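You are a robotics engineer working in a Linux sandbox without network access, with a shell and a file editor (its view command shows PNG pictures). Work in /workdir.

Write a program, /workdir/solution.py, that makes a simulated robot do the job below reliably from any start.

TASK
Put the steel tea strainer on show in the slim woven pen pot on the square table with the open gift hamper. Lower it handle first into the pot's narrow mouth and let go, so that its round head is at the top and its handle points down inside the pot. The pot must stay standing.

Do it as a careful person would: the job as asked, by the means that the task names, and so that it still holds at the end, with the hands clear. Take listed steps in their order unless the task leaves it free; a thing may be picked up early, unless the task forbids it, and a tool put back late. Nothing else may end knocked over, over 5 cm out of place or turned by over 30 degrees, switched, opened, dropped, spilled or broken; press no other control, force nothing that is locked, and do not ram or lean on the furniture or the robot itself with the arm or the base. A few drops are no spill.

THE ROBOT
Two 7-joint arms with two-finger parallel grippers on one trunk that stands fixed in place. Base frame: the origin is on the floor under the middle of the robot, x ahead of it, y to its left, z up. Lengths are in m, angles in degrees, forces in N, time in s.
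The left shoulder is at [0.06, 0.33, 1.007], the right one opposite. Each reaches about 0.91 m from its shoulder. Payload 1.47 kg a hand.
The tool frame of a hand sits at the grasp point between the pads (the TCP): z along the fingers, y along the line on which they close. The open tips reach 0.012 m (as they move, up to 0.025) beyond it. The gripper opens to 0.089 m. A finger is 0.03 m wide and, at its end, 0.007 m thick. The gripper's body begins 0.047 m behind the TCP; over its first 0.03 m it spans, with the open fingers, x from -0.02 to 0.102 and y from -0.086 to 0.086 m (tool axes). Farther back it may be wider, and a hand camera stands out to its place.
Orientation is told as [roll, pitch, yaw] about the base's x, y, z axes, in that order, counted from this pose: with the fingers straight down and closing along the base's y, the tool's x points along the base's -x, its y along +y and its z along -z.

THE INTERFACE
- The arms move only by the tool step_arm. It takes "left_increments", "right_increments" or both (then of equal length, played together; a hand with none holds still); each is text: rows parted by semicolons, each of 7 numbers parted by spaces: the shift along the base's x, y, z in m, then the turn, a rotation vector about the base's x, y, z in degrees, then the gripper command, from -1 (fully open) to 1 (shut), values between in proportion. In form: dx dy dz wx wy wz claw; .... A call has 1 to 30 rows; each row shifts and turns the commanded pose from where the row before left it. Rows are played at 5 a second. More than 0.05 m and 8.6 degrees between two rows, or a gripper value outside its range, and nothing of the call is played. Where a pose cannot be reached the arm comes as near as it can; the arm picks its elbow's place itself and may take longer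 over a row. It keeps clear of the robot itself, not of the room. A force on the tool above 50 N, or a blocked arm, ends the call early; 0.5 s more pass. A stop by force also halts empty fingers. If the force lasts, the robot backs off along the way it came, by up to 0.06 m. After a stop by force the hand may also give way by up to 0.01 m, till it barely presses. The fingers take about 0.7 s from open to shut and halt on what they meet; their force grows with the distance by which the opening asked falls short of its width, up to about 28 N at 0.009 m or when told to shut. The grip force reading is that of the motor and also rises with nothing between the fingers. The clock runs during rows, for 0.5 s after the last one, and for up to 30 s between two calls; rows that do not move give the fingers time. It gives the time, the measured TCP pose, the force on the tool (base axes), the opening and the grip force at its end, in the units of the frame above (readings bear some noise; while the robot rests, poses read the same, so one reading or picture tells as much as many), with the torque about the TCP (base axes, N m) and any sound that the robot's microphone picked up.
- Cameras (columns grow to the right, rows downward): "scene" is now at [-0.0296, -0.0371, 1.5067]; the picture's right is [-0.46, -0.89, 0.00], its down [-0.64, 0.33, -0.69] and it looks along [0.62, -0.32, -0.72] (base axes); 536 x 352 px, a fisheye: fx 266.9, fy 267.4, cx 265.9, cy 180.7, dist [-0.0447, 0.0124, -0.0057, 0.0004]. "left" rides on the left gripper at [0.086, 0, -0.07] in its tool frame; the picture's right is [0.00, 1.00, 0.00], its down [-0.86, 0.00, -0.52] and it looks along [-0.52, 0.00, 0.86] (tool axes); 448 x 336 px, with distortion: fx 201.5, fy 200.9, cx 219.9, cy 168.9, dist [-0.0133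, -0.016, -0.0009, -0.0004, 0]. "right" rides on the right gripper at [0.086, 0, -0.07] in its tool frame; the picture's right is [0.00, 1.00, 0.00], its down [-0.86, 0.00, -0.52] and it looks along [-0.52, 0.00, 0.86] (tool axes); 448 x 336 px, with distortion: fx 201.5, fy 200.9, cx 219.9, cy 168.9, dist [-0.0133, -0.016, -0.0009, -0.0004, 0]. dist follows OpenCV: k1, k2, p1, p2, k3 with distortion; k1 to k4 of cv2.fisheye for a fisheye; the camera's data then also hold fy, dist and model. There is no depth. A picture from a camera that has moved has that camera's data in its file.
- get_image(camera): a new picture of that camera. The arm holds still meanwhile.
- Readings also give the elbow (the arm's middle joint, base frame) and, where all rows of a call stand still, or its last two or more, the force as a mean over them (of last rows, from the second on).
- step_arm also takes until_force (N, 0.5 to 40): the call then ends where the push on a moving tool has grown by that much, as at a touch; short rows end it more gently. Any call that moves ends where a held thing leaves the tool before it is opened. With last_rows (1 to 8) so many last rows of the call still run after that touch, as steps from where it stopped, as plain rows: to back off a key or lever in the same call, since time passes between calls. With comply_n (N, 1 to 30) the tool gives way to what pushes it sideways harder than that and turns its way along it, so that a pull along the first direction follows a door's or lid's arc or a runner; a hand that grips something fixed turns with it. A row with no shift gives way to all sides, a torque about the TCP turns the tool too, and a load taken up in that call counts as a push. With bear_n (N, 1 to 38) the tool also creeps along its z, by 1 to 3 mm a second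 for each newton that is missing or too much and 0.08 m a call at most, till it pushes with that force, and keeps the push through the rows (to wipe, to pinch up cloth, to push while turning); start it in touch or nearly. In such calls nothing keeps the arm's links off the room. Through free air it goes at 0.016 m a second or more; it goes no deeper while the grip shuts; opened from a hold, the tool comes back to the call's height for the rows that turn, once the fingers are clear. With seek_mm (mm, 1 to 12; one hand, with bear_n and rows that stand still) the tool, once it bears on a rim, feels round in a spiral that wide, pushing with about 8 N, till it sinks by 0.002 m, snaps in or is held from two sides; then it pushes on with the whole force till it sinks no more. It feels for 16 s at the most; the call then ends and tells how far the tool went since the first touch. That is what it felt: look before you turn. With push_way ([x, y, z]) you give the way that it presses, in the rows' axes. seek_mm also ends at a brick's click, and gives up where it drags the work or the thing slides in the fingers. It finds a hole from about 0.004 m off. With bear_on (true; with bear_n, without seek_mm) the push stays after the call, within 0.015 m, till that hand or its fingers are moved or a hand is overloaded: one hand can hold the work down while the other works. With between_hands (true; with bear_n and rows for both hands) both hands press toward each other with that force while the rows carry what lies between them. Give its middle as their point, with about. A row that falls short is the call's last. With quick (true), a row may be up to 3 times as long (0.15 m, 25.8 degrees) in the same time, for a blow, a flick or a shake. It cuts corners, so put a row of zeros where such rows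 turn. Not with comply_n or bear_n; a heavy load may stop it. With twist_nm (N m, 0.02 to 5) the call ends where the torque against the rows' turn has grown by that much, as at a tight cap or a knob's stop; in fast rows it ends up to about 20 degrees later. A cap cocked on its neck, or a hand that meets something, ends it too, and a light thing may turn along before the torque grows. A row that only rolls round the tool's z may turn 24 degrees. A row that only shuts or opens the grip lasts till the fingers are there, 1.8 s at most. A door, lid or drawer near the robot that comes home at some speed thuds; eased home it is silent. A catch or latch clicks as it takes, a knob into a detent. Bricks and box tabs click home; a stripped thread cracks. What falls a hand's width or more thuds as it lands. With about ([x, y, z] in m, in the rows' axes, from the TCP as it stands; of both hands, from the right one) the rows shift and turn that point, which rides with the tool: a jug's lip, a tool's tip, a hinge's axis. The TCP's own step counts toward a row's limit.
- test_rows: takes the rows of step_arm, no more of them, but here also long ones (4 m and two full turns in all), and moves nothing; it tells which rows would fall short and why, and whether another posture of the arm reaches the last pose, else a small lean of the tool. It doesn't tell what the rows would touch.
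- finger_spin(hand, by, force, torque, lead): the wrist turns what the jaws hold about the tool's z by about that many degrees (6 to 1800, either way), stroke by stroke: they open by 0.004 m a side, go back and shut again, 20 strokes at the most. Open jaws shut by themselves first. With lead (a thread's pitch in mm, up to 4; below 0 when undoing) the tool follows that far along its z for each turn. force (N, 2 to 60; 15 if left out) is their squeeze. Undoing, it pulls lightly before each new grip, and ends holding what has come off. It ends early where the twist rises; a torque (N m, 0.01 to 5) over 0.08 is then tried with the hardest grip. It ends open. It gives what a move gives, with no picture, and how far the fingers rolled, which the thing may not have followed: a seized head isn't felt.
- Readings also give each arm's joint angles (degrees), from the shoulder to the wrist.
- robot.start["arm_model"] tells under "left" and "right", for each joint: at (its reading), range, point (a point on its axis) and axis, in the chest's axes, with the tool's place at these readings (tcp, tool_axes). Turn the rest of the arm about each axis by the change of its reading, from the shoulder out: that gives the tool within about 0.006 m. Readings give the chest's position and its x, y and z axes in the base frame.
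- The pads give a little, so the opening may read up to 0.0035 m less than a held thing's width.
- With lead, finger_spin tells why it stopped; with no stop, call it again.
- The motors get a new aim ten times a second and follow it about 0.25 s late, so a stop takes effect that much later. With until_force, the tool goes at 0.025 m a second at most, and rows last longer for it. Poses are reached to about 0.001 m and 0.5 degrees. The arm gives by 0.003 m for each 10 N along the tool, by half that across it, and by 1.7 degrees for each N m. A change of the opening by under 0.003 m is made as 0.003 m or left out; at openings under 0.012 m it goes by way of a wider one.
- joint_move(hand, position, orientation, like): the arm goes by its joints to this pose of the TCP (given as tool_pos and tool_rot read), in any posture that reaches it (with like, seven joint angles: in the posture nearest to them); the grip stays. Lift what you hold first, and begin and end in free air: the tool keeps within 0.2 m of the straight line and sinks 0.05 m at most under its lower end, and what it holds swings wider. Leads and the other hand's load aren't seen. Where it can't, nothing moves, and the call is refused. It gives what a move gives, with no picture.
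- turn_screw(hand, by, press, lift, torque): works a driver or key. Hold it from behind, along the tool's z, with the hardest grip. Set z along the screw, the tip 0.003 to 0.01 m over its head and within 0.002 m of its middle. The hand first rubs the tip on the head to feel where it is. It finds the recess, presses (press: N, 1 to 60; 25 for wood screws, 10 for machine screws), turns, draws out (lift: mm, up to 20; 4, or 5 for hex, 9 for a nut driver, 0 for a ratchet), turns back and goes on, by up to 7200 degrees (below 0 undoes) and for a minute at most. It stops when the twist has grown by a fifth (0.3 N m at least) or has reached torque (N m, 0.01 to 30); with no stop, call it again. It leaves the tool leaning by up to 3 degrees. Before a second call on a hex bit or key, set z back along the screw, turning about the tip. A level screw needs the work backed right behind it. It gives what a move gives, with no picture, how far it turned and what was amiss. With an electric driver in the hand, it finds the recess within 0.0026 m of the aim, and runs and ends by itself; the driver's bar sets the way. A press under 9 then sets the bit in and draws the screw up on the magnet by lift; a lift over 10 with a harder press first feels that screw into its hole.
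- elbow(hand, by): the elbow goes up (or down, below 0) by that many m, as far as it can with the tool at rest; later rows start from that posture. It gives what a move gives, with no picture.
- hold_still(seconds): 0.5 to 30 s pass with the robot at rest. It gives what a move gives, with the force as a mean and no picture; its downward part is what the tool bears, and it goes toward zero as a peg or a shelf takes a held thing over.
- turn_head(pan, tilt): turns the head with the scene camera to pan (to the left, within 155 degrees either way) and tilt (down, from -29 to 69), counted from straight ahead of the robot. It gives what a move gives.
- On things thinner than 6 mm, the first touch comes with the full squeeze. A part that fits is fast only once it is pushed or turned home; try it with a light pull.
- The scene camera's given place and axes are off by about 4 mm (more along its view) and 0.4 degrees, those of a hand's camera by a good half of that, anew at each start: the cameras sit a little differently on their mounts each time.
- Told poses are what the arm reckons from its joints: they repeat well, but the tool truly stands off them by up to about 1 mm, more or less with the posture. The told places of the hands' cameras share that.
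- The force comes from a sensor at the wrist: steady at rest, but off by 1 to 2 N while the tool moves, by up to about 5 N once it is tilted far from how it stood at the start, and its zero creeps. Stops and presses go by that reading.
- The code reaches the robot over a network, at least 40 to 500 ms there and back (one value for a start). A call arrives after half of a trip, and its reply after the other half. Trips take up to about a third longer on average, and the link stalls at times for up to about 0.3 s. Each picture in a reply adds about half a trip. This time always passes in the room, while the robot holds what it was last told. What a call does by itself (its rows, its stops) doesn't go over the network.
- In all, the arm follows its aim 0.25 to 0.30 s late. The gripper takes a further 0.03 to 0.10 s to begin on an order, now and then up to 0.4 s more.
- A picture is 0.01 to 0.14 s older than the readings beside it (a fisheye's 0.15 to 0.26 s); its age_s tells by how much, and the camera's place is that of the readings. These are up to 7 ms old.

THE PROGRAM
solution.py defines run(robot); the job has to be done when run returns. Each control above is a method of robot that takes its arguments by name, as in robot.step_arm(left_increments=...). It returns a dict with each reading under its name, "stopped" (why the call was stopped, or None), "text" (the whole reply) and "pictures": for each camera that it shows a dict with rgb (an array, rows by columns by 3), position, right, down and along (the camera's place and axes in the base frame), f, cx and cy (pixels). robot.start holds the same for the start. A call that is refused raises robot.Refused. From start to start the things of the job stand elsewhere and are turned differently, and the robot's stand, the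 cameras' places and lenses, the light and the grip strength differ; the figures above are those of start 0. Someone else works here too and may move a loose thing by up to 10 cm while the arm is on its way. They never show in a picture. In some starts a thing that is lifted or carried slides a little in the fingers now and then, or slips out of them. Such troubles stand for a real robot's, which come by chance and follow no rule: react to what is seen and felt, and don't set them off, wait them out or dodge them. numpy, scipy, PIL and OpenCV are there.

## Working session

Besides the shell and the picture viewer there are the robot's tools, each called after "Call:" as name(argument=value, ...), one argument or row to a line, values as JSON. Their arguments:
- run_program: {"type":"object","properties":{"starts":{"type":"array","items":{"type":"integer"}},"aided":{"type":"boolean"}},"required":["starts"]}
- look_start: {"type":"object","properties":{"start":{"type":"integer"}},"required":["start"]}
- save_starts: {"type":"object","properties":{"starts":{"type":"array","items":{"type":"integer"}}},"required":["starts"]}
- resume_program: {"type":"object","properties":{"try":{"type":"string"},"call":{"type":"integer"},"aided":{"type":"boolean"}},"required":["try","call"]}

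Start 0 reads:
time_s: 0.0
left_tool_pos: [0.4527, 0.2831, 0.9963]
left_tool_rot: [-0.1, -0.1, 0.0]
left_force: [0.0, 0.0, 0.0]
left_torque: [0.0, 0.0, 0.0]
left_opening: 0.0888
left_gripper_force: 0.0
left_joint angles: [86.8, -44.0, -62.2, 125.3, -38.5, 81.1, -140.1]
left_elbow: [0.0961, 0.5179, 1.2348]
right_tool_pos: [0.4463, -0.122, 0.9896]
right_tool_rot: [0.0, 0.0, 0.0]
right_force: [0.0, 0.0, 0.0]
right_torque: [0.0, 0.0, 0.0]
right_opening: 0.0888
right_gripper_force: 0.1
right_joint angles: [38.6, -6.8, -9.9, 120.5, -1.3, 66.2, -150.7]
right_elbow: [0.0791, -0.326, 1.3041]
chest position: [0.0, 0.0001, 1.0069]
chest axes: [[1.0, 0.0, 0.0], [0.0, 1.0, 0.0], [0.0, 0.0, 1.0]]
head pan, tilt: [-27.2, 46.0]
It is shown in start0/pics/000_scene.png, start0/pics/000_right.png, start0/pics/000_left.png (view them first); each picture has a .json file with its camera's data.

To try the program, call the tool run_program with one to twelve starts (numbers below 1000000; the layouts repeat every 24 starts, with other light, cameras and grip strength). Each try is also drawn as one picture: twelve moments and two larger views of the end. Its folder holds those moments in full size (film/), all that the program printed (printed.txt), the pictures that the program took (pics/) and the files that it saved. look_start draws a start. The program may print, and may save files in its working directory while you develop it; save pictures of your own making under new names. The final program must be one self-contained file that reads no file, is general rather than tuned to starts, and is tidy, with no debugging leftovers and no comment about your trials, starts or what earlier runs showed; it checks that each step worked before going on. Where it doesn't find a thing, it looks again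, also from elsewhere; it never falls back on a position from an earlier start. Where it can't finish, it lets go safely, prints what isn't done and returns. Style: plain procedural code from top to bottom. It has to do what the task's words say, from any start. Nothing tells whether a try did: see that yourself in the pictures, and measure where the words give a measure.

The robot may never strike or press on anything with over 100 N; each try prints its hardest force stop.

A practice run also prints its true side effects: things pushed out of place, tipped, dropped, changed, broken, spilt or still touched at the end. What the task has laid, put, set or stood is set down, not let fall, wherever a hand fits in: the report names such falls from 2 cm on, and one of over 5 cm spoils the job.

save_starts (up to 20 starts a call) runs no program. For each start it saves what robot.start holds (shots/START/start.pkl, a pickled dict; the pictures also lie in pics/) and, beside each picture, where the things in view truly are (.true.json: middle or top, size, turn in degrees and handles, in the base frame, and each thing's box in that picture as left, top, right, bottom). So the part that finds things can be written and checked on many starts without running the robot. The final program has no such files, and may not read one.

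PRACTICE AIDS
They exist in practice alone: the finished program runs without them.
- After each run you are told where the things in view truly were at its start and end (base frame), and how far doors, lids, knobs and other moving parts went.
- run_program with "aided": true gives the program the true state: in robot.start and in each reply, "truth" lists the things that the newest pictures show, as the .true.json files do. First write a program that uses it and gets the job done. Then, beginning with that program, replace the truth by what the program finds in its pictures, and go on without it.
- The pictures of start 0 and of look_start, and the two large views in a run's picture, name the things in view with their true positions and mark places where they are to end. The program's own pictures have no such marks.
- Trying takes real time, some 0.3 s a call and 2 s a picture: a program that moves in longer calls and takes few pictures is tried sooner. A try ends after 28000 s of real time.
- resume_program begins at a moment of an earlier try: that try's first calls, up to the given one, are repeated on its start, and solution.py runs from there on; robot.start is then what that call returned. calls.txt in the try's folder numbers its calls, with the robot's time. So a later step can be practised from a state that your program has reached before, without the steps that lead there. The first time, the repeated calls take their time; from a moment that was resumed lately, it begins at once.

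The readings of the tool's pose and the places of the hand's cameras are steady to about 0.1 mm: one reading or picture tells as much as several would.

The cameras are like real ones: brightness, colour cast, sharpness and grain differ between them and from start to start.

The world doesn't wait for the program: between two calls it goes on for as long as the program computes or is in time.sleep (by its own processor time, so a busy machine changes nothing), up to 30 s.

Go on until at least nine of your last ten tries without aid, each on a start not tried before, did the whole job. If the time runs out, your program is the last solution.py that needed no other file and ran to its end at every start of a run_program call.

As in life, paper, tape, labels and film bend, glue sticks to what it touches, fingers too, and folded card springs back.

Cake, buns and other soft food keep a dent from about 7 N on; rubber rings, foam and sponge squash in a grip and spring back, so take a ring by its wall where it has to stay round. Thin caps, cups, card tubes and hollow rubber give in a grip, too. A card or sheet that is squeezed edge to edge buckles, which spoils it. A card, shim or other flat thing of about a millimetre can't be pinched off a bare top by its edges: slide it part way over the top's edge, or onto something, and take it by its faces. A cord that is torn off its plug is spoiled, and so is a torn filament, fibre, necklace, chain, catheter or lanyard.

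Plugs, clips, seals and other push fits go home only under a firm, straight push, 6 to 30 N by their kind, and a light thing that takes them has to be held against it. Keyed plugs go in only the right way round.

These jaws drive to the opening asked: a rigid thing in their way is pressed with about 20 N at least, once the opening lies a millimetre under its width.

```bash
cd /workdir; ls -laR . | head -50; cat start0/pics/*.json; nproc; free -g; python3 -c "import cv2, scipy, numpy; print(cv2.__version__, scipy.__version__, numpy.__version__)"; pip list 2>/dev/null
```

```text
.:
total 16
drwxr-xr-x  4 agent agent 4096 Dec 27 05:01 .
drwxr-xr-x 22 root  root  4096 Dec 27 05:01 ..
drwxr-xr-x  2 agent agent 4096 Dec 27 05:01 pics
drwxr-xr-x  3 agent agent 4096 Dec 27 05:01 start0

./pics:
total 8
drwxr-xr-x 2 agent agent 4096 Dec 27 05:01 .
drwxr-xr-x 4 agent agent 4096 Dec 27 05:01 ..

./start0:
total 12
drwxr-xr-x 3 agent agent 4096 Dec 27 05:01 .
drwxr-xr-x 4 agent agent 4096 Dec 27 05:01 ..
drwxr-xr-x 2 agent agent 4096 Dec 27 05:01 pics

./start0/pics:
total 784
drwxr-xr-x 2 agent agent   4096 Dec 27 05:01 .
drwxr-xr-x 3 agent agent   4096 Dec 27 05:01 ..
-rw-r--r-- 1 agent agent    276 Jan  1  1970 000_left.json
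-rw-r--r-- 1 agent agent 214473 Jan  1  1970 000_left.png
-rw-r--r-- 1 agent agent    272 Jan  1  1970 000_right.json
-rw-r--r-- 1 agent agent 240646 Jan  1  1970 000_right.png
-rw-r--r-- 1 agent agent    277 Jan  1  1970 000_scene.json
-rw-r--r-- 1 agent agent 319796 Jan  1  1970 000_scene.png
{"position": [0.3665, 0.2841, 1.0669], "right": [-0.0009, 1.0, -0.001], "down": [0.8549, 0.0012, 0.5189], "along": [0.5189, -0.0004, -0.8549], "f": 201.5, "cx": 219.9, "cy": 168.9, "fy": 200.9, "dist": [-0.0133, -0.016, -0.0009, -0.0004, 0], "model": "radial", "age_s": 0.117}{"position": [0.361, -0.1213, 1.0602], "right": [-0.0001, 1.0, 0.0001], "down": [0.8562, 0.0, 0.5168], "along": [0.5168, 0.0001, -0.8562], "f": 201.5, "cx": 219.9, "cy": 168.9, "fy": 200.9, "dist": [-0.0133, -0.016, -0.0009, -0.0004, 0], "model": "radial", "age_s": 0.103}{"position": [-0.0296, -0.0371, 1.5067], "right": [-0.4563, -0.8898, 0.0], "down": [-0.6398, 0.3281, -0.695], "along": [0.6184, -0.3171, -0.7191], "f": 266.9, "cx": 265.9, "cy": 180.7, "fy": 267.4, "dist": [-0.0447, 0.0124, -0.0057, 0.0004], "model": "fisheye", "age_s": 0.202}2
               total        used        free      shared  buff/cache   available
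Mem:               3           0           3           0           0           3
Swap:              0           0           0
4.12.0 1.16.1 2.3.5
```

View /workdir/start0/pics/000_scene.png

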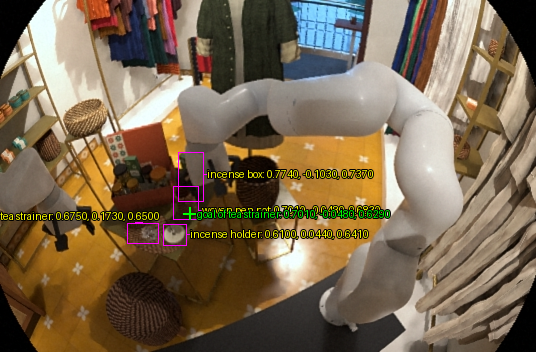

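View /workdir/start0/pics/000_right.png

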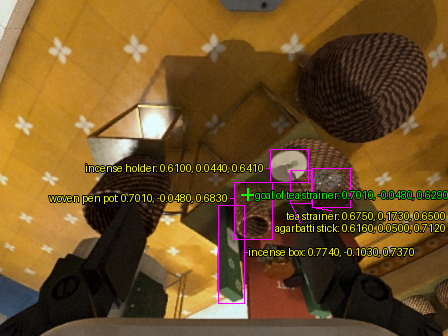

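View /workdir/start0/pics/000_left.png

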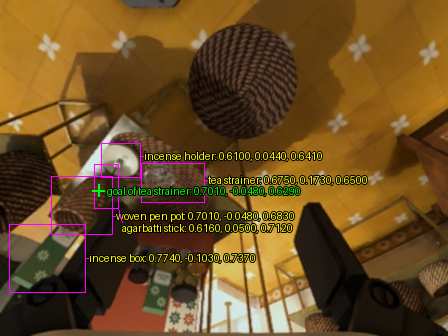

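Call:
save_starts(
  starts=[0,1,2,3,4,5,6,7,8,9,10,11],
)

```text
shots/0: start.pkl, pics/000_scene.true.json, pics/000_right.true.json, pics/000_left.true.json
shots/1: start.pkl, pics/000_scene.true.json, pics/000_right.true.json, pics/000_left.true.json
shots/2: start.pkl, pics/000_scene.true.json, pics/000_right.true.json, pics/000_left.true.json
shots/3: start.pkl, pics/000_scene.true.json, pics/000_right.true.json, pics/000_left.true.json
shots/4: start.pkl, pics/000_scene.true.json, pics/000_right.true.json, pics/000_left.true.json
shots/5: start.pkl, pics/000_scene.true.json, pics/000_right.true.json, pics/000_left.true.json
shots/6: start.pkl, pics/000_scene.true.json, pics/000_right.true.json, pics/000_left.true.json
shots/7: start.pkl, pics/000_scene.true.json, pics/000_right.true.json, pics/000_left.true.json
shots/8: start.pkl, pics/000_scene.true.json, pics/000_right.true.json, pics/000_left.true.json
shots/9: start.pkl, pics/000_scene.true.json, pics/000_right.true.json, pics/000_left.true.json
shots/10: start.pkl, pics/000_scene.true.json, pics/000_right.true.json, pics/000_left.true.json
shots/11: start.pkl, pics/000_scene.true.json, pics/000_right.true.json, pics/000_left.true.json
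```

Call:
save_starts(
  starts=[12,13,14,15,16,17,18,19,20,21,22,23],
)

```text
shots/12: start.pkl, pics/000_scene.true.json, pics/000_right.true.json, pics/000_left.true.json
shots/13: start.pkl, pics/000_scene.true.json, pics/000_right.true.json, pics/000_left.true.json
shots/14: start.pkl, pics/000_scene.true.json, pics/000_right.true.json, pics/000_left.true.json
shots/15: start.pkl, pics/000_scene.true.json, pics/000_right.true.json, pics/000_left.true.json
shots/16: start.pkl, pics/000_scene.true.json, pics/000_right.true.json, pics/000_left.true.json
shots/17: start.pkl, pics/000_scene.true.json, pics/000_right.true.json, pics/000_left.true.json
shots/18: start.pkl, pics/000_scene.true.json, pics/000_right.true.json, pics/000_left.true.json
shots/19: start.pkl, pics/000_scene.true.json, pics/000_right.true.json, pics/000_left.true.json
shots/20: start.pkl, pics/000_scene.true.json, pics/000_right.true.json, pics/000_left.true.json
shots/21: start.pkl, pics/000_scene.true.json, pics/000_right.true.json, pics/000_left.true.json
shots/22: start.pkl, pics/000_scene.true.json, pics/000_right.true.json, pics/000_left.true.json
shots/23: start.pkl, pics/000_scene.true.json, pics/000_right.true.json, pics/000_left.true.json
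```

```bash
cd /workdir; ls -R shots/0; for f in shots/0/pics/*.true.json; do echo $f; cat $f; echo; done; python3 -c "
import pickle
d=pickle.load(open('shots/0/start.pkl','rb'))
for k,v in d.items():
    if k=='pictures':
        for c,p in v.items(): print(c,{a:(b if a!='rgb' else b.shape) for a,b in p.items()})
    else: print(k,':',v)
"; python3 -m pip list 2>/dev/null; python3 --version; which gcc g++ cc; python3 -c "import matplotlib" ; python3 -c "import torch"; python3 -c "import sklearn"
```

```text
shots/0:
pics
start.pkl

shots/0/pics:
000_left.json
000_left.png
000_left.true.json
000_right.json
000_right.png
000_right.true.json
000_scene.json
000_scene.png
000_scene.true.json
shots/0/pics/000_left.true.json
{"time_s": 0.0, "things": [{"name": "tea strainer", "centre": [0.675, 0.173, 0.65], "size": [0.184, 0.065, 0.047], "yaw": -135.0, "tilt": 0, "foot_top_z": [0.626, 0.673], "handles": [[0.704, 0.202, 0.64]], "box": [141, 163, 204, 202]}, {"name": "woven pen pot", "centre": [0.701, -0.048, 0.683], "size": [0.074, 0.072, 0.125], "yaw": 106.0, "tilt": 0, "foot_top_z": [0.62, 0.745], "box": [51, 176, 112, 234]}, {"name": "agarbatti stick", "centre": [0.616, 0.05, 0.712], "size": [0.003, 0.003, 0.15], "yaw": -135.0, "tilt": 8, "foot_top_z": [0.637, 0.786], "box": [94, 164, 118, 208]}, {"name": "incense box", "centre": [0.774, -0.103, 0.737], "size": [0.055, 0.026, 0.235], "yaw": -143.0, "tilt": 0, "foot_top_z": [0.62, 0.855], "box": [9, 224, 85, 292]}, {"name": "incense holder", "centre": [0.61, 0.044, 0.641], "size": [0.09, 0.09, 0.03], "yaw": -135.0, "tilt": 0, "foot_top_z": [0.626, 0.656], "box": [101, 143, 140, 177]}]}
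shots/0/pics/000_right.true.json
{"time_s": 0.0, "things": [{"name": "tea strainer", "centre": [0.675, 0.173, 0.65], "size": [0.184, 0.065, 0.047], "yaw": -135.0, "tilt": 0, "foot_top_z": [0.626, 0.673], "handles": [[0.704, 0.202, 0.64]], "box": [312, 168, 350, 207]}, {"name": "woven pen pot", "centre": [0.701, -0.048, 0.683], "size": [0.074, 0.072, 0.125], "yaw": 106.0, "tilt": 0, "foot_top_z": [0.62, 0.745], "box": [234, 182, 272, 239]}, {"name": "agarbatti stick", "centre": [0.616, 0.05, 0.712], "size": [0.003, 0.003, 0.15], "yaw": -135.0, "tilt": 8, "foot_top_z": [0.637, 0.786], "box": [290, 170, 311, 203]}, {"name": "incense box", "centre": [0.774, -0.103, 0.737], "size": [0.055, 0.026, 0.235], "yaw": -143.0, "tilt": 0, "foot_top_z": [0.62, 0.855], "box": [218, 205, 244, 303]}, {"name": "incense holder", "centre": [0.61, 0.044, 0.641], "size": [0.09, 0.09, 0.03], "yaw": -135.0, "tilt": 0, "foot_top_z": [0.626, 0.656], "box": [270, 149, 308, 182]}]}
shots/0/pics/000_scene.true.json
{"time_s": 0.0, "things": [{"name": "tea strainer", "centre": [0.675, 0.173, 0.65], "size": [0.184, 0.065, 0.047], "yaw": -135.0, "tilt": 0, "foot_top_z": [0.626, 0.673], "handles": [[0.704, 0.202, 0.64]], "box": [127, 223, 158, 243]}, {"name": "woven pen pot", "centre": [0.701, -0.048, 0.683], "size": [0.074, 0.072, 0.125], "yaw": 106.0, "tilt": 0, "foot_top_z": [0.62, 0.745], "box": [173, 186, 198, 219]}, {"name": "agarbatti stick", "centre": [0.616, 0.05, 0.712], "size": [0.003, 0.003, 0.15], "yaw": -135.0, "tilt": 8, "foot_top_z": [0.637, 0.786]}, {"name": "incense box", "centre": [0.774, -0.103, 0.737], "size": [0.055, 0.026, 0.235], "yaw": -143.0, "tilt": 0, "foot_top_z": [0.62, 0.855], "box": [178, 152, 203, 201]}, {"name": "incense holder", "centre": [0.61, 0.044, 0.641], "size": [0.09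, 0.09, 0.03], "yaw": -135.0, "tilt": 0, "foot_top_z": [0.626, 0.656], "box": [163, 224, 186, 245]}]}
stopped : None
text : time_s: 0.0
left_tool_pos: [0.4527, 0.2831, 0.9963]
left_tool_rot: [-0.1, -0.1, 0.0]
left_force: [0.0, 0.0, 0.0]
left_torque: [0.0, 0.0, 0.0]
left_opening: 0.0888
left_gripper_force: 0.0
left_joint angles: [86.8, -44.0, -62.2, 125.3, -38.5, 81.1, -140.1]
left_elbow: [0.0961, 0.5179, 1.2348]
right_tool_pos: [0.4463, -0.122, 0.9896]
right_tool_rot: [0.0, 0.0, 0.0]
right_force: [0.0, 0.0, 0.0]
right_torque: [0.0, 0.0, 0.0]
right_opening: 0.0888
right_gripper_force: 0.1
right_joint angles: [38.6, -6.8, -9.9, 120.5, -1.3, 66.2, -150.7]
right_elbow: [0.0791, -0.326, 1.3041]
chest position: [0.0, 0.0001, 1.0069]
chest axes: [[1.0, 0.0, 0.0], [0.0, 1.0, 0.0], [0.0, 0.0, 1.0]]
head pan, tilt: [-27.2, 46.0]
time_s : 0.0
left_tool_pos : [0.4527, 0.2831, 0.9963]
left_tool_rot : [-0.1, -0.1, 0.0]
left_force : [0.0, 0.0, 0.0]
left_torque : [0.0, 0.0, 0.0]
left_opening : 0.0888
left_gripper_force : 0.0
left_joint angles : [86.8, -44.0, -62.2, 125.3, -38.5, 81.1, -140.1]
left_elbow : [0.0961, 0.5179, 1.2348]
right_tool_pos : [0.4463, -0.122, 0.9896]
right_tool_rot : [0.0, 0.0, 0.0]
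right_force : [0.0, 0.0, 0.0]
right_torque : [0.0, 0.0, 0.0]
right_opening : 0.0888
right_gripper_force : 0.1
right_joint angles : [38.6, -6.8, -9.9, 120.5, -1.3, 66.2, -150.7]
right_elbow : [0.0791, -0.326, 1.3041]
chest position : [0.0, 0.0001, 1.0069]
chest axes : [[1.0, 0.0, 0.0], [0.0, 1.0, 0.0], [0.0, 0.0, 1.0]]
head pan, tilt : [-27.2, 46.0]
scene {'position': array([-0.0296, -0.0371,  1.5067]), 'right': array([-0.4563, -0.8898,  0.    ]), 'down': array([-0.6398,  0.3281, -0.695 ]), 'along': array([ 0.6184, -0.3171, -0.7191]), 'f': 266.9, 'cx': 265.9, 'cy': 180.7, 'fy': 267.4, 'dist': array([-0.0447,  0.0124, -0.0057,  0.0004]), 'model': 'fisheye', 'age_s': 0.202, 'rgb': (352, 536, 3)}
right {'position': array([ 0.361 , -0.1213,  1.0602]), 'right': array([-1.e-04,  1.e+00,  1.e-04]), 'down': array([0.8562, 0.    , 0.5168]), 'along': array([ 5.168e-01,  1.000e-04, -8.562e-01]), 'f': 201.5, 'cx': 219.9, 'cy': 168.9, 'fy': 200.9, 'dist': array([-0.0133, -0.016 , -0.0009, -0.0004,  0.    ]), 'model': 'radial', 'age_s': 0.103, 'rgb': (336, 448, 3)}
left {'position': array([0.3665, 0.2841, 1.0669]), 'right': array([-9.e-04,  1.e+00, -1.e-03]), 'down': array([0.8549, 0.0012, 0.5189]), 'along': array([ 5.189e-01, -4.000e-04, -8.549e-01]), 'f': 201.5, 'cx': 219.9, 'cy': 168.9, 'fy': 200.9, 'dist': array([-0.0133, -0.016 , -0.0009, -0.0004,  0.    ]), 'model': 'radial', 'age_s': 0.117, 'rgb': (336, 448, 3)}
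arm_model : {'left': {'at': [86.8, -43.98, -62.23, 125.3, -38.46, 81.14, -140.09], 'range': [[-175.0, 175.0], [-116.0, 118.0], [-175.0, 175.0], [-3.0, 181.0], [-175.0, 175.0], [-95.0, 178.0], [-175.0, 175.0]], 'point': [[0.06, 0.33, 0.0], [0.06, 0.33, 0.0], [0.0486, 0.5332, 0.2108], [0.096, 0.5182, 0.2278], [0.3938, 0.3323, 0.2359], [0.3938, 0.3323, 0.2359], [0.4523, 0.2834, 0.139]], 'axis': [[0.0, 0.0, -1.0], [0.9984, 0.0558, 0.0], [0.0387, -0.6934, -0.7195], [0.4297, 0.6617, -0.6145], [-0.7587, 0.6335, 0.1517], [0.641, 0.7675, 0.0003], [-0.0021, 0.0013, 1.0]], 'slides': [False, False, False, False, False, False, False], 'tcp': [0.4527, 0.2832, -0.0108], 'tool_axes': [[-1.0, -0.0008, -0.0021], [-0.0008, 1.0, -0.0013], [0.0021, -0.0013, -1.0]]}, 'right': {'at': [38.61, -6.75, -9.86, 120.5, -1.25, 66.18, -150.69], 'range': [[-175.0, 175.0], [-116.0, 118.0], [-175.0, 175.0], [-3.0, 181.0], [-175.0, 175.0], [-95.0, 178.0], [-175.0, 175.0]], 'point': [[0.06, -0.33, 0.0], [0.06, -0.33, 0.0], [0.0331, -0.3515, 0.291], [0.0788, -0.3265, 0.2971], [0.3801, -0.1592, 0.2295], [0.3801, -0.1592, 0.2295], [0.4463, -0.122, 0.1325]], 'axis': [[0.0, 0.0, 1.0], [-0.624, 0.7814, 0.0], [-0.0919, -0.0734, 0.9931], [-0.4818, 0.876, 0.0201], [0.7975, 0.4479, -0.4041], [-0.4897, 0.8719, 0.0001], [-0.0003, 0.0, -1.0]], 'slides': [False, False, False, False, False, False, False], 'tcp': [0.4463, -0.122, -0.0173], 'tool_axes': [[-1.0, -0.0001, 0.0003], [-0.0001, 1.0, 0.0], [-0.0003, 0.0, -1.0]]}}
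Python 3.13.15which: no gcc in (/usr/local/sbin:/usr/local/bin:/usr/sbin:/usr/bin:/sbin:/bin)
which: no g++ in (/usr/local/sbin:/usr/local/bin:/usr/sbin:/usr/bin:/sbin:/bin)
which: no cc in (/usr/local/sbin:/usr/local/bin:/usr/sbin:/usr/bin:/sbin:/bin)
Traceback (most recent call last):
  File "<string>", line 1, in <module>
    import matplotlib
ModuleNotFoundError: No module named 'matplotlib'
Traceback (most recent call last):
  File "<string>", line 1, in <module>
    import torch
ModuleNotFoundError: No module named 'torch'
Traceback (most recent call last):
  File "<string>", line 1, in <module>
    import sklearn
ModuleNotFoundError: No module named 'sklearn'
```

```bash
cd /workdir; cat > tab.py <<'E'
import pickle, json, numpy as np, cv2
for s in range(24):
    d=pickle.load(open(f'shots/{s}/start.pkl','rb'))
    T={}
    for c in ['scene','left','right']:
        for t in json.load(open(f'shots/{s}/pics/000_{c}.true.json'))['things']: T[t['name']]=t
    print(s, d['left_tool_pos'], d['right_tool_pos'], d['head pan, tilt'], d['chest position'], d['pictures']['scene']['position'])
    for n in sorted(T):
        t=T[n]; print('    ',n,t['centre'],t['size'],t['yaw'],t['tilt'],t['foot_top_z'],t.get('handles',''))
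rows=[]
for g in range(4):
    ims=[cv2.imread(f'shots/{s}/pics/000_scene.png') for s in range(g*6,g*6+6)]
    cv2.imwrite(f'pics/scenes{g}.png',np.vstack([np.hstack(ims[:3]),np.hstack(ims[3:])]))
E
python3 tab.py
```

```text
0 [0.4527, 0.2831, 0.9963] [0.4463, -0.122, 0.9896] [-27.2, 46.0] [0.0, 0.0001, 1.0069] [-0.0296 -0.0371  1.5067]
     agarbatti stick [0.616, 0.05, 0.712] [0.003, 0.003, 0.15] -135.0 8 [0.637, 0.786] 
     incense box [0.774, -0.103, 0.737] [0.055, 0.026, 0.235] -143.0 0 [0.62, 0.855] 
     incense holder [0.61, 0.044, 0.641] [0.09, 0.09, 0.03] -135.0 0 [0.626, 0.656] 
     tea strainer [0.675, 0.173, 0.65] [0.184, 0.065, 0.047] -135.0 0 [0.626, 0.673] [[0.704, 0.202, 0.64]]
     woven pen pot [0.701, -0.048, 0.683] [0.074, 0.072, 0.125] 106.0 0 [0.62, 0.745] 
1 [0.4379, 0.1495, 1.0371] [0.493, -0.2643, 0.9769] [-12.9, 43.8] [-0.0, -0.0001, 1.0069] [-0.021  -0.0186  1.51  ]
     agarbatti stick [0.588, -0.041, 0.712] [0.003, 0.003, 0.15] -135.0 8 [0.637, 0.786] 
     incense box [0.747, -0.194, 0.737] [0.055, 0.026, 0.235] -143.0 0 [0.62, 0.855] 
     incense holder [0.582, -0.047, 0.641] [0.09, 0.09, 0.03] -135.0 0 [0.626, 0.656] 
     snack jar [0.809, -0.066, 0.726] [0.078, 0.078, 0.085] -146.0 0 [0.684, 0.769] 
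     tea strainer [0.648, 0.082, 0.65] [0.184, 0.065, 0.047] -135.0 0 [0.626, 0.673] [[0.676, 0.111, 0.64]]
     woven pen pot [0.661, -0.146, 0.683] [0.074, 0.072, 0.125] 170.0 0 [0.62, 0.745] 
2 [0.4485, 0.1148, 1.0589] [0.42, -0.2805, 1.0304] [-34.6, 26.6] [0.0, 0.0001, 1.0071] [-0.0256 -0.0527  1.5366]
     tea strainer [0.8, 0.048, 0.65] [0.184, 0.065, 0.047] -135.0 0 [0.626, 0.673] [[0.829, 0.077, 0.64]]
     woven pen pot [0.823, -0.172, 0.683] [0.074, 0.072, 0.125] -175.0 0 [0.62, 0.745] 
3 [0.4768, 0.1203, 0.9787] [0.4163, -0.2024, 1.0143] [2.3, 50.2] [0.0, 0.0002, 1.0071] [-0.0244  0.0032  1.5009]
     agarbatti stick [0.635, -0.065, 0.712] [0.003, 0.003, 0.15] -135.0 8 [0.637, 0.786] 
     incense holder [0.629, -0.071, 0.641] [0.09, 0.09, 0.03] -135.0 0 [0.626, 0.656] 
     oval woven mat [0.684, 0.023, 0.623] [0.308, 0.176, 0.006] -135.0 0 [0.62, 0.626] 
     tea strainer [0.694, 0.058, 0.65] [0.184, 0.065, 0.047] -135.0 0 [0.626, 0.673] [[0.723, 0.087, 0.64]]
     woven pen pot [0.712, -0.165, 0.683] [0.074, 0.072, 0.125] 53.0 0 [0.62, 0.745] 
4 [0.4353, 0.158, 1.0306] [0.4654, -0.2311, 0.9685] [-0.5, 46.2] [-0.0001, -0.0001, 1.007] [-2.0800e-02 -8.0000e-04  1.5064e+00]
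     agarbatti stick [0.612, -0.018, 0.712] [0.003, 0.003, 0.15] -135.0 8 [0.637, 0.786] 
     incense box [0.77, -0.17, 0.737] [0.055, 0.026, 0.235] -143.0 0 [0.62, 0.855] 
     incense holder [0.605, -0.024, 0.641] [0.09, 0.09, 0.03] -135.0 0 [0.626, 0.656] 
     tea strainer [0.671, 0.105, 0.65] [0.184, 0.065, 0.047] -135.0 0 [0.626, 0.673] [[0.699, 0.134, 0.64]]
     woven pen pot [0.701, -0.117, 0.683] [0.074, 0.072, 0.125] 117.0 0 [0.62, 0.745] 
5 [0.4489, 0.1115, 1.0422] [0.4281, -0.1757, 1.0501] [10.4, 36.2] [0.0, 0.0, 1.007] [-0.0151  0.0159  1.5213]
     agarbatti stick [0.664, -0.068, 0.712] [0.003, 0.003, 0.15] -135.0 8 [0.637, 0.786] 
     tea strainer [0.723, 0.055, 0.65] [0.184, 0.065, 0.047] -135.0 0 [0.626, 0.673] [[0.752, 0.083, 0.64]]
     woven pen pot [0.769, -0.14, 0.683] [0.074, 0.072, 0.125] -135.0 0 [0.62, 0.745] 
6 [0.5553, 0.1583, 0.961] [0.558, -0.2458, 0.9849] [3.7, 25.6] [-0.0001, 0.0001, 1.007] [-0.0091  0.0059  1.5381]
     agarbatti stick [0.636, -0.064, 0.712] [0.003, 0.003, 0.15] -135.0 8 [0.637, 0.786] 
     incense box [0.795, -0.216, 0.737] [0.055, 0.026, 0.235] -143.0 0 [0.62, 0.855] 
     incense holder [0.63, -0.07, 0.641] [0.09, 0.09, 0.03] -135.0 0 [0.626, 0.656] 
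     oval woven mat [0.686, 0.024, 0.623] [0.308, 0.176, 0.006] -135.0 0 [0.62, 0.626] 
     snack jar [0.857, -0.089, 0.726] [0.078, 0.078, 0.085] -146.0 0 [0.684, 0.769] 
     tea strainer [0.696, 0.06, 0.65] [0.184, 0.065, 0.047] -135.0 0 [0.626, 0.673] [[0.724, 0.088, 0.64]]
     woven pen pot [0.742, -0.135, 0.683] [0.074, 0.072, 0.125] -135.0 0 [0.62, 0.745] 
7 [0.6081, 0.255, 0.9602] [0.4493, -0.2299, 1.0525] [-8.3, 67.2] [0.0001, -0.0, 1.0071] [-0.0442 -0.0085  1.4806]
     agarbatti stick [0.631, -0.069, 0.712] [0.003, 0.003, 0.15] -135.0 8 [0.637, 0.786] 
     oval woven mat [0.68, 0.019, 0.623] [0.308, 0.176, 0.006] -135.0 0 [0.62, 0.626] 
     snack jar [0.947, 0.075, 0.736] [0.076, 0.076, 0.105] -178.0 0 [0.684, 0.789] 
     tea strainer [0.69, 0.054, 0.65] [0.184, 0.065, 0.047] -135.0 0 [0.626, 0.673] [[0.719, 0.082, 0.64]]
     woven pen pot [0.736, -0.141, 0.683] [0.074, 0.072, 0.125] -135.0 0 [0.62, 0.745] 
8 [0.5993, 0.1688, 0.9753] [0.4113, -0.2118, 1.0553] [-41.8, 47.0] [0.0, -0.0001, 1.0069] [-0.042  -0.0537  1.5054]
     agarbatti stick [0.743, -0.148, 0.712] [0.003, 0.003, 0.15] -135.0 8 [0.637, 0.786] 
     tea strainer [0.803, -0.025, 0.65] [0.184, 0.065, 0.047] -135.0 0 [0.626, 0.673] [[0.831, 0.004, 0.64]]
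     woven pen pot [0.849, -0.219, 0.683] [0.074, 0.072, 0.125] -135.0 0 [0.62, 0.745] 
9 [0.4731, 0.2481, 0.9605] [0.4276, -0.1768, 1.0013] [-24.7, 24.1] [-0.0001, -0.0002, 1.007] [-0.0171 -0.0391  1.5405]
     agarbatti stick [0.778, 0.078, 0.712] [0.003, 0.003, 0.15] -135.0 8 [0.637, 0.786] 
     tea strainer [0.837, 0.201, 0.65] [0.184, 0.065, 0.047] -135.0 0 [0.626, 0.673] [[0.866, 0.229, 0.64]]
     woven pen pot [0.867, -0.01, 0.683] [0.074, 0.072, 0.125] -179.0 0 [0.62, 0.745] 
10 [0.5769, 0.1581, 0.971] [0.5219, -0.2785, 0.9866] [27.9, 34.4] [-0.0001, -0.0001, 1.0071] [-0.023   0.0419  1.5241]
     agarbatti stick [0.576, -0.053, 0.712] [0.003, 0.003, 0.15] -135.0 8 [0.637, 0.786] 
     hamper insert [0.84, 0.012, 0.654] [0.275, 0.132, 0.06] -102.0 0 [0.624, 0.684] 
     incense box [0.882, 0.024, 0.756] [0.055, 0.026, 0.145] -115.0 0 [0.684, 0.829] 
     incense holder [0.57, -0.059, 0.641] [0.09, 0.09, 0.03] -135.0 0 [0.626, 0.656] 
     oval woven mat [0.626, 0.035, 0.623] [0.308, 0.176, 0.006] -135.0 0 [0.62, 0.626] 
     snack jar [0.797, -0.078, 0.726] [0.078, 0.078, 0.085] -146.0 0 [0.684, 0.769] 
     spice jar [0.853, -0.032, 0.725] [0.056, 0.056, 0.082] -154.0 0 [0.684, 0.766] 
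     tea strainer [0.636, 0.07, 0.65] [0.184, 0.065, 0.047] -135.0 0 [0.626, 0.673] [[0.664, 0.099, 0.64]]
     woven pen pot [0.67, -0.129, 0.683] [0.074, 0.072, 0.125] -54.0 0 [0.62, 0.745] 
11 [0.4292, 0.1731, 1.0255] [0.546, -0.2337, 0.9995] [15.7, 38.4] [-0.0001, 0.0002, 1.007] [-0.0183  0.0235  1.5179]
     agarbatti stick [0.762, -0.096, 0.712] [0.003, 0.003, 0.15] -135.0 8 [0.637, 0.786] 
     incense holder [0.756, -0.102, 0.641] [0.09, 0.09, 0.03] -135.0 0 [0.626, 0.656] 
     tea strainer [0.822, 0.027, 0.65] [0.184, 0.065, 0.047] -135.0 0 [0.626, 0.673] [[0.85, 0.055, 0.64]]
     woven pen pot [0.868, -0.167, 0.683] [0.074, 0.072, 0.125] -135.0 0 [0.62, 0.745] 
12 [0.4908, 0.2541, 1.004] [0.4399, -0.1463, 1.0513] [6.1, 39.1] [0.0001, -0.0001, 1.007] [-0.0159  0.0092  1.5169]
     agarbatti stick [0.752, 0.052, 0.712] [0.003, 0.003, 0.15] -135.0 8 [0.637, 0.786] 
     tea strainer [0.811, 0.175, 0.65] [0.184, 0.065, 0.047] -135.0 0 [0.626, 0.673] [[0.839, 0.203, 0.64]]
     woven pen pot [0.817, -0.054, 0.683] [0.074, 0.072, 0.125] 33.0 0 [0.62, 0.745] 
13 [0.5979, 0.1689, 0.9678] [0.4271, -0.1778, 1.0574] [-4.0, 28.0] [-0.0001, 0.0, 1.0071] [-0.01   -0.0064  1.5342]
     agarbatti stick [0.708, -0.042, 0.712] [0.003, 0.003, 0.15] -135.0 8 [0.637, 0.786] 
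     incense holder [0.701, -0.048, 0.641] [0.09, 0.09, 0.03] -135.0 0 [0.626, 0.656] 
     oval woven mat [0.757, 0.046, 0.623] [0.308, 0.176, 0.006] -135.0 0 [0.62, 0.626] 
     snack jar [0.945, 0.06, 0.718] [0.056, 0.056, 0.068] -162.0 0 [0.684, 0.752] 
     tea strainer [0.767, 0.081, 0.65] [0.184, 0.065, 0.047] -135.0 0 [0.626, 0.673] [[0.796, 0.11, 0.64]]
     woven pen pot [0.813, -0.113, 0.683] [0.074, 0.072, 0.125] -135.0 0 [0.62, 0.745] 
14 [0.4597, 0.0528, 0.9932] [0.4691, -0.3189, 1.0164] [2.9, 47.6] [0.0001, 0.0002, 1.007] [-0.0221  0.004   1.5045]
     agarbatti stick [0.635, -0.136, 0.712] [0.003, 0.003, 0.15] -135.0 8 [0.637, 0.786] 
     incense box [0.793, -0.288, 0.737] [0.055, 0.026, 0.235] -143.0 0 [0.62, 0.855] 
     incense holder [0.629, -0.142, 0.641] [0.09, 0.09, 0.03] -135.0 0 [0.626, 0.656] 
     oval woven mat [0.684, -0.048, 0.623] [0.308, 0.176, 0.006] -135.0 0 [0.62, 0.626] 
     tea strainer [0.694, -0.013, 0.65] [0.184, 0.065, 0.047] -135.0 0 [0.626, 0.673] [[0.723, 0.016, 0.64]]
     woven pen pot [0.706, -0.243, 0.683] [0.074, 0.072, 0.125] -140.0 0 [0.62, 0.745] 
15 [0.4725, 0.2485, 0.9986] [0.4442, -0.131, 1.0319] [3.7, 37.8] [0.0, -0.0, 1.0071] [-0.0147  0.0057  1.5189]
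     agarbatti stick [0.669, 0.068, 0.712] [0.003, 0.003, 0.15] -135.0 8 [0.637, 0.786] 
     tea strainer [0.728, 0.191, 0.65] [0.184, 0.065, 0.047] -135.0 0 [0.626, 0.673] [[0.757, 0.219, 0.64]]
     woven pen pot [0.76, -0.039, 0.683] [0.074, 0.072, 0.125] -156.0 0 [0.62, 0.745] 
16 [0.4387, 0.1476, 1.0327] [0.5439, -0.2711, 0.9914] [27.9, 32.7] [0.0002, -0.0003, 1.0072] [-0.0222  0.0421  1.5267]
     agarbatti stick [0.708, 0.008, 0.712] [0.003, 0.003, 0.15] -135.0 8 [0.637, 0.786] 
     incense box [0.866, -0.145, 0.737] [0.055, 0.026, 0.235] -143.0 0 [0.62, 0.855] 
     tea strainer [0.767, 0.131, 0.65] [0.184, 0.065, 0.047] -135.0 0 [0.626, 0.673] [[0.796, 0.159, 0.64]]
     woven pen pot [0.786, -0.102, 0.683] [0.074, 0.072, 0.125] -118.0 0 [0.62, 0.745] 
17 [0.3974, 0.2376, 1.0658] [0.4367, -0.1538, 1.0298] [25.3, 25.3] [0.0001, 0.0, 1.0068] [-0.0178  0.0398  1.5386]
     tea strainer [0.786, 0.149, 0.65] [0.184, 0.065, 0.047] -135.0 0 [0.626, 0.673] [[0.814, 0.178, 0.64]]
     woven pen pot [0.832, -0.045, 0.683] [0.074, 0.072, 0.125] -135.0 0 [0.62, 0.745] 
18 [0.4754, 0.2179, 0.9649] [0.4367, -0.1535, 1.0409] [1.6, 41.5] [0.0001, -0.0001, 1.0069] [-0.0172  0.0023  1.5132]
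     agarbatti stick [0.61, -0.015, 0.712] [0.003, 0.003, 0.15] -135.0 8 [0.637, 0.786] 
     incense box [0.769, -0.167, 0.737] [0.055, 0.026, 0.235] -143.0 0 [0.62, 0.855] 
     incense holder [0.604, -0.021, 0.641] [0.09, 0.09, 0.03] -135.0 0 [0.626, 0.656] 
     oval woven mat [0.66, 0.073, 0.623] [0.308, 0.176, 0.006] -135.0 0 [0.62, 0.626] 
     tea strainer [0.67, 0.108, 0.65] [0.184, 0.065, 0.047] -135.0 0 [0.626, 0.673] [[0.698, 0.137, 0.64]]
     woven pen pot [0.716, -0.086, 0.683] [0.074, 0.072, 0.125] -135.0 0 [0.62, 0.745] 
19 [0.3142, 0.2339, 0.979] [0.4424, -0.138, 1.0153] [1.9, 50.2] [-0.0001, -0.0003, 1.0071] [-0.0244  0.0025  1.501 ]
     agarbatti stick [0.571, 0.095, 0.712] [0.003, 0.003, 0.15] -135.0 8 [0.637, 0.786] 
     incense box [0.73, -0.058, 0.737] [0.055, 0.026, 0.235] -143.0 0 [0.62, 0.855] 
     tea strainer [0.631, 0.218, 0.65] [0.184, 0.065, 0.047] -135.0 0 [0.626, 0.673] [[0.659, 0.246, 0.64]]
     woven pen pot [0.662, -0.003, 0.683] [0.074, 0.072, 0.125] -142.0 0 [0.62, 0.745] 
20 [0.4284, 0.1749, 1.0271] [0.4607, -0.2673, 0.9795] [20.7, 48.7] [-0.0001, -0.0, 1.0071] [-0.0281  0.0279  1.503 ]
     agarbatti stick [0.636, -0.04, 0.712] [0.003, 0.003, 0.15] -135.0 8 [0.637, 0.786] 
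     incense box [0.794, -0.193, 0.737] [0.055, 0.026, 0.235] -143.0 0 [0.62, 0.855] 
     incense holder [0.629, -0.047, 0.641] [0.09, 0.09, 0.03] -135.0 0 [0.626, 0.656] 
     tea strainer [0.695, 0.083, 0.65] [0.184, 0.065, 0.047] -135.0 0 [0.626, 0.673] [[0.723, 0.111, 0.64]]
     woven pen pot [0.702, -0.143, 0.683] [0.074, 0.072, 0.125] -55.0 0 [0.62, 0.745] 
21 [0.5104, 0.3798, 0.9753] [0.4551, -0.0831, 0.9866] [42.8, 44.1] [-0.0002, -0.0, 1.0069] [-0.0412  0.0563  1.5094]
     agarbatti stick [0.546, 0.191, 0.712] [0.003, 0.003, 0.15] -135.0 8 [0.637, 0.786] 
     incense box [0.852, 0.268, 0.756] [0.055, 0.026, 0.145] -115.0 0 [0.684, 0.829] 
     incense holder [0.539, 0.185, 0.641] [0.09, 0.09, 0.03] -135.0 0 [0.626, 0.656] 
     oval woven mat [0.595, 0.279, 0.623] [0.308, 0.176, 0.006] -135.0 0 [0.62, 0.626] 
     snack jar [0.862, 0.335, 0.736] [0.076, 0.076, 0.105] -178.0 0 [0.684, 0.789] 
     spice jar [0.823, 0.212, 0.725] [0.056, 0.056, 0.082] -154.0 0 [0.684, 0.766] 
     tea strainer [0.605, 0.314, 0.65] [0.184, 0.065, 0.047] -135.0 0 [0.626, 0.673] [[0.634, 0.342, 0.64]]
     woven pen pot [0.604, 0.076, 0.683] [0.074, 0.072, 0.125] -141.0 0 [0.62, 0.745] 
22 [0.4281, 0.1769, 1.0305] [0.5243, -0.2279, 0.9655] [-5.3, 58.0] [0.0, -0.0001, 1.0069] [-0.0327 -0.0065  1.4909]
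     agarbatti stick [0.592, -0.037, 0.712] [0.003, 0.003, 0.15] -135.0 8 [0.637, 0.786] 
     incense box [0.75, -0.19, 0.737] [0.055, 0.026, 0.235] -143.0 0 [0.62, 0.855] 
     incense holder [0.585, -0.044, 0.641] [0.09, 0.09, 0.03] -135.0 0 [0.626, 0.656] 
     snack jar [0.813, -0.062, 0.726] [0.078, 0.078, 0.085] -146.0 0 [0.684, 0.769] 
     tea strainer [0.651, 0.086, 0.65] [0.184, 0.065, 0.047] -135.0 0 [0.626, 0.673] [[0.68, 0.114, 0.64]]
     woven pen pot [0.697, -0.109, 0.683] [0.074, 0.072, 0.125] -135.0 0 [0.62, 0.745] 
23 [0.4437, 0.675, 1.0068] [0.4517, -0.2269, 0.9715] [-31.0, 46.7] [0.0, -0.0001, 1.007] [-0.0328 -0.0417  1.5057]
     tea strainer [0.816, 0.103, 0.65] [0.184, 0.065, 0.047] -135.0 0 [0.626, 0.673] [[0.844, 0.132, 0.64]]
     woven pen pot [0.865, -0.112, 0.683] [0.074, 0.072, 0.125] -68.0 0 [0.62, 0.745] 
```

View /workdir/pics/scenes0.png

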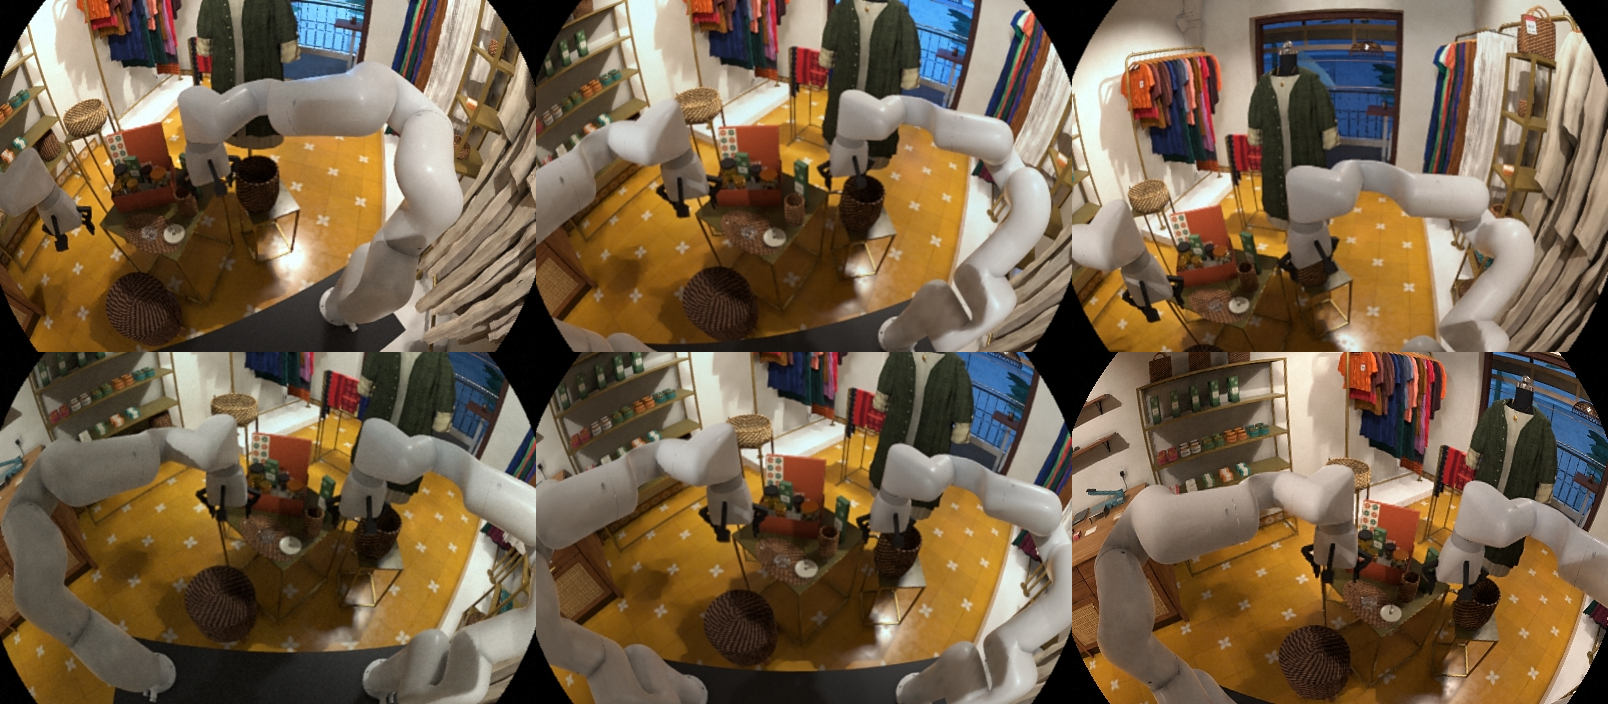

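```bash
cd /workdir; python3 -c "
import cv2,numpy as np
ims=[cv2.resize(cv2.imread(f'shots/{s}/pics/000_{c}.png'),None,fx=1.8,fy=1.8,interpolation=cv2.INTER_CUBIC) for s,c in [(7,'left'),(6,'left'),(10,'left'),(10,'right')]]
cv2.imwrite('pics/h.png',np.vstack([np.hstack(ims[:2]),np.hstack(ims[2:])]))
"
```

```text
(no output)
```

View /workdir/pics/h.png

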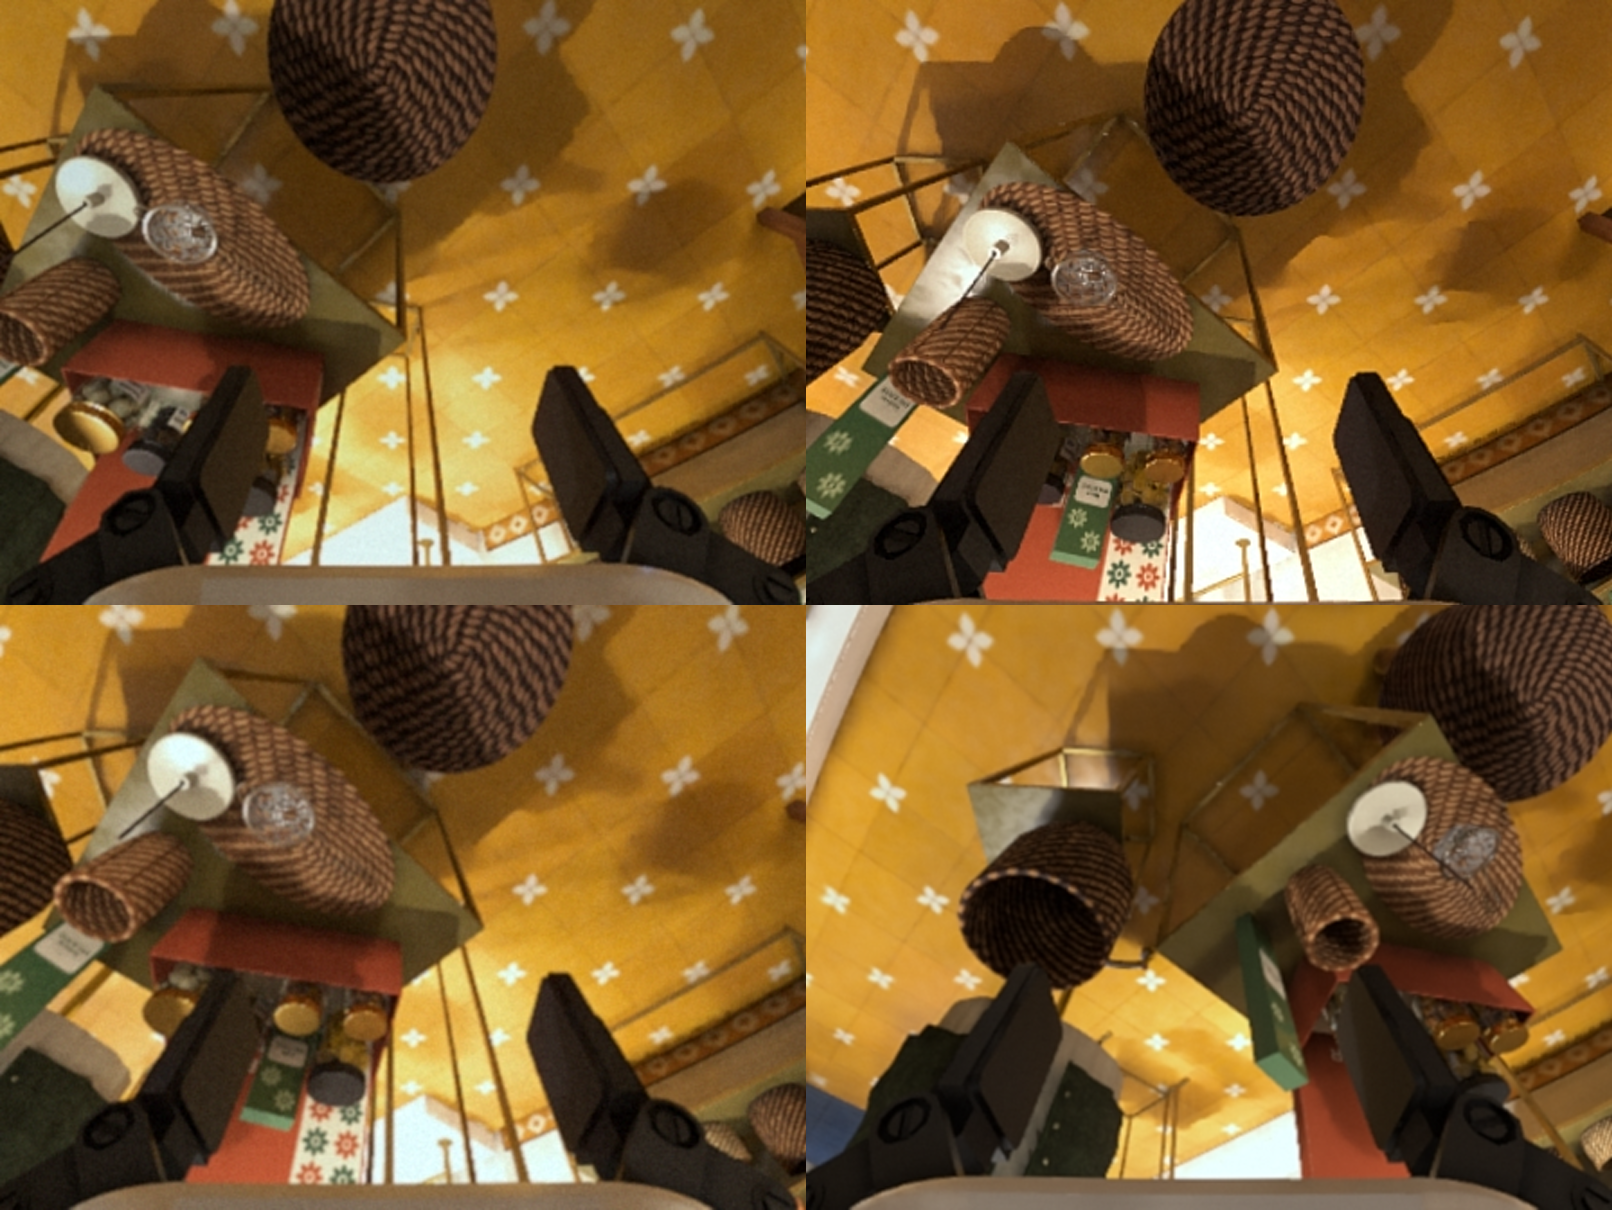

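```bash
cd /workdir; cat > solution.py <<'E'
import numpy as np, cv2, pickle
from scipy.spatial.transform import Rotation as Rot
R0=np.diag([-1.,1,-1])
def pose(r,h):
    return np.array(r[h+'_tool_pos']), Rot.from_euler('xyz',r[h+'_tool_rot'],degrees=True).as_matrix()@R0
def move(robot,r,h,p,R,g=-1):
    p0,Ra=pose(r,h)
    w=Rot.from_matrix(R@Ra.T).as_rotvec(degrees=True); d=p-p0
    n=int(max(1,np.ceil(np.linalg.norm(d)/0.03),np.ceil(np.linalg.norm(w)/7)))
    row=' '.join('%.5f'%v for v in [*(d/n),*(w/n),g])
    r=robot.step_arm(**{h+'_increments':';'.join([row]*n)})
    print(r['text']); print(r.keys(), list(r.get('pictures',{}).keys()))
    return r
def run(robot):
    r=robot.start
    T={t['name']:t for t in r['truth']}
    print(r['truth'])
    c=np.array(T['tea strainer']['centre'])
    def E(*a): return Rot.from_euler('xyz',a,degrees=True).as_matrix()@R0
    r=move(robot,r,'left',c+[-0.02,0.02,0.2],E(0,0,0))
    r=move(robot,r,'left',c+[0.02,0.02,0.12],E(0,0,45))
    r=move(robot,r,'left',c+[0.02,0.02,0.06],E(0,0,45))
    r=move(robot,r,'left',c+[0.02,0.02,0.15],E(0,0,45))
    r=move(robot,r,'left',c+[0.0,0.02,0.15],E(0,0,-45))
    r=move(robot,r,'left',c+[0.0,0.02,0.07],E(0,0,-45))
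    r=move(robot,r,'left',c+[-0.05,0.07,0.07],E(0,-30,-45))
    r=move(robot,r,'left',c+[-0.05,0.07,0.0],E(0,-45,-45))
    x=robot.get_image(camera='left'); print(x['text'], x.keys())
E
```

```text
(no output)
```

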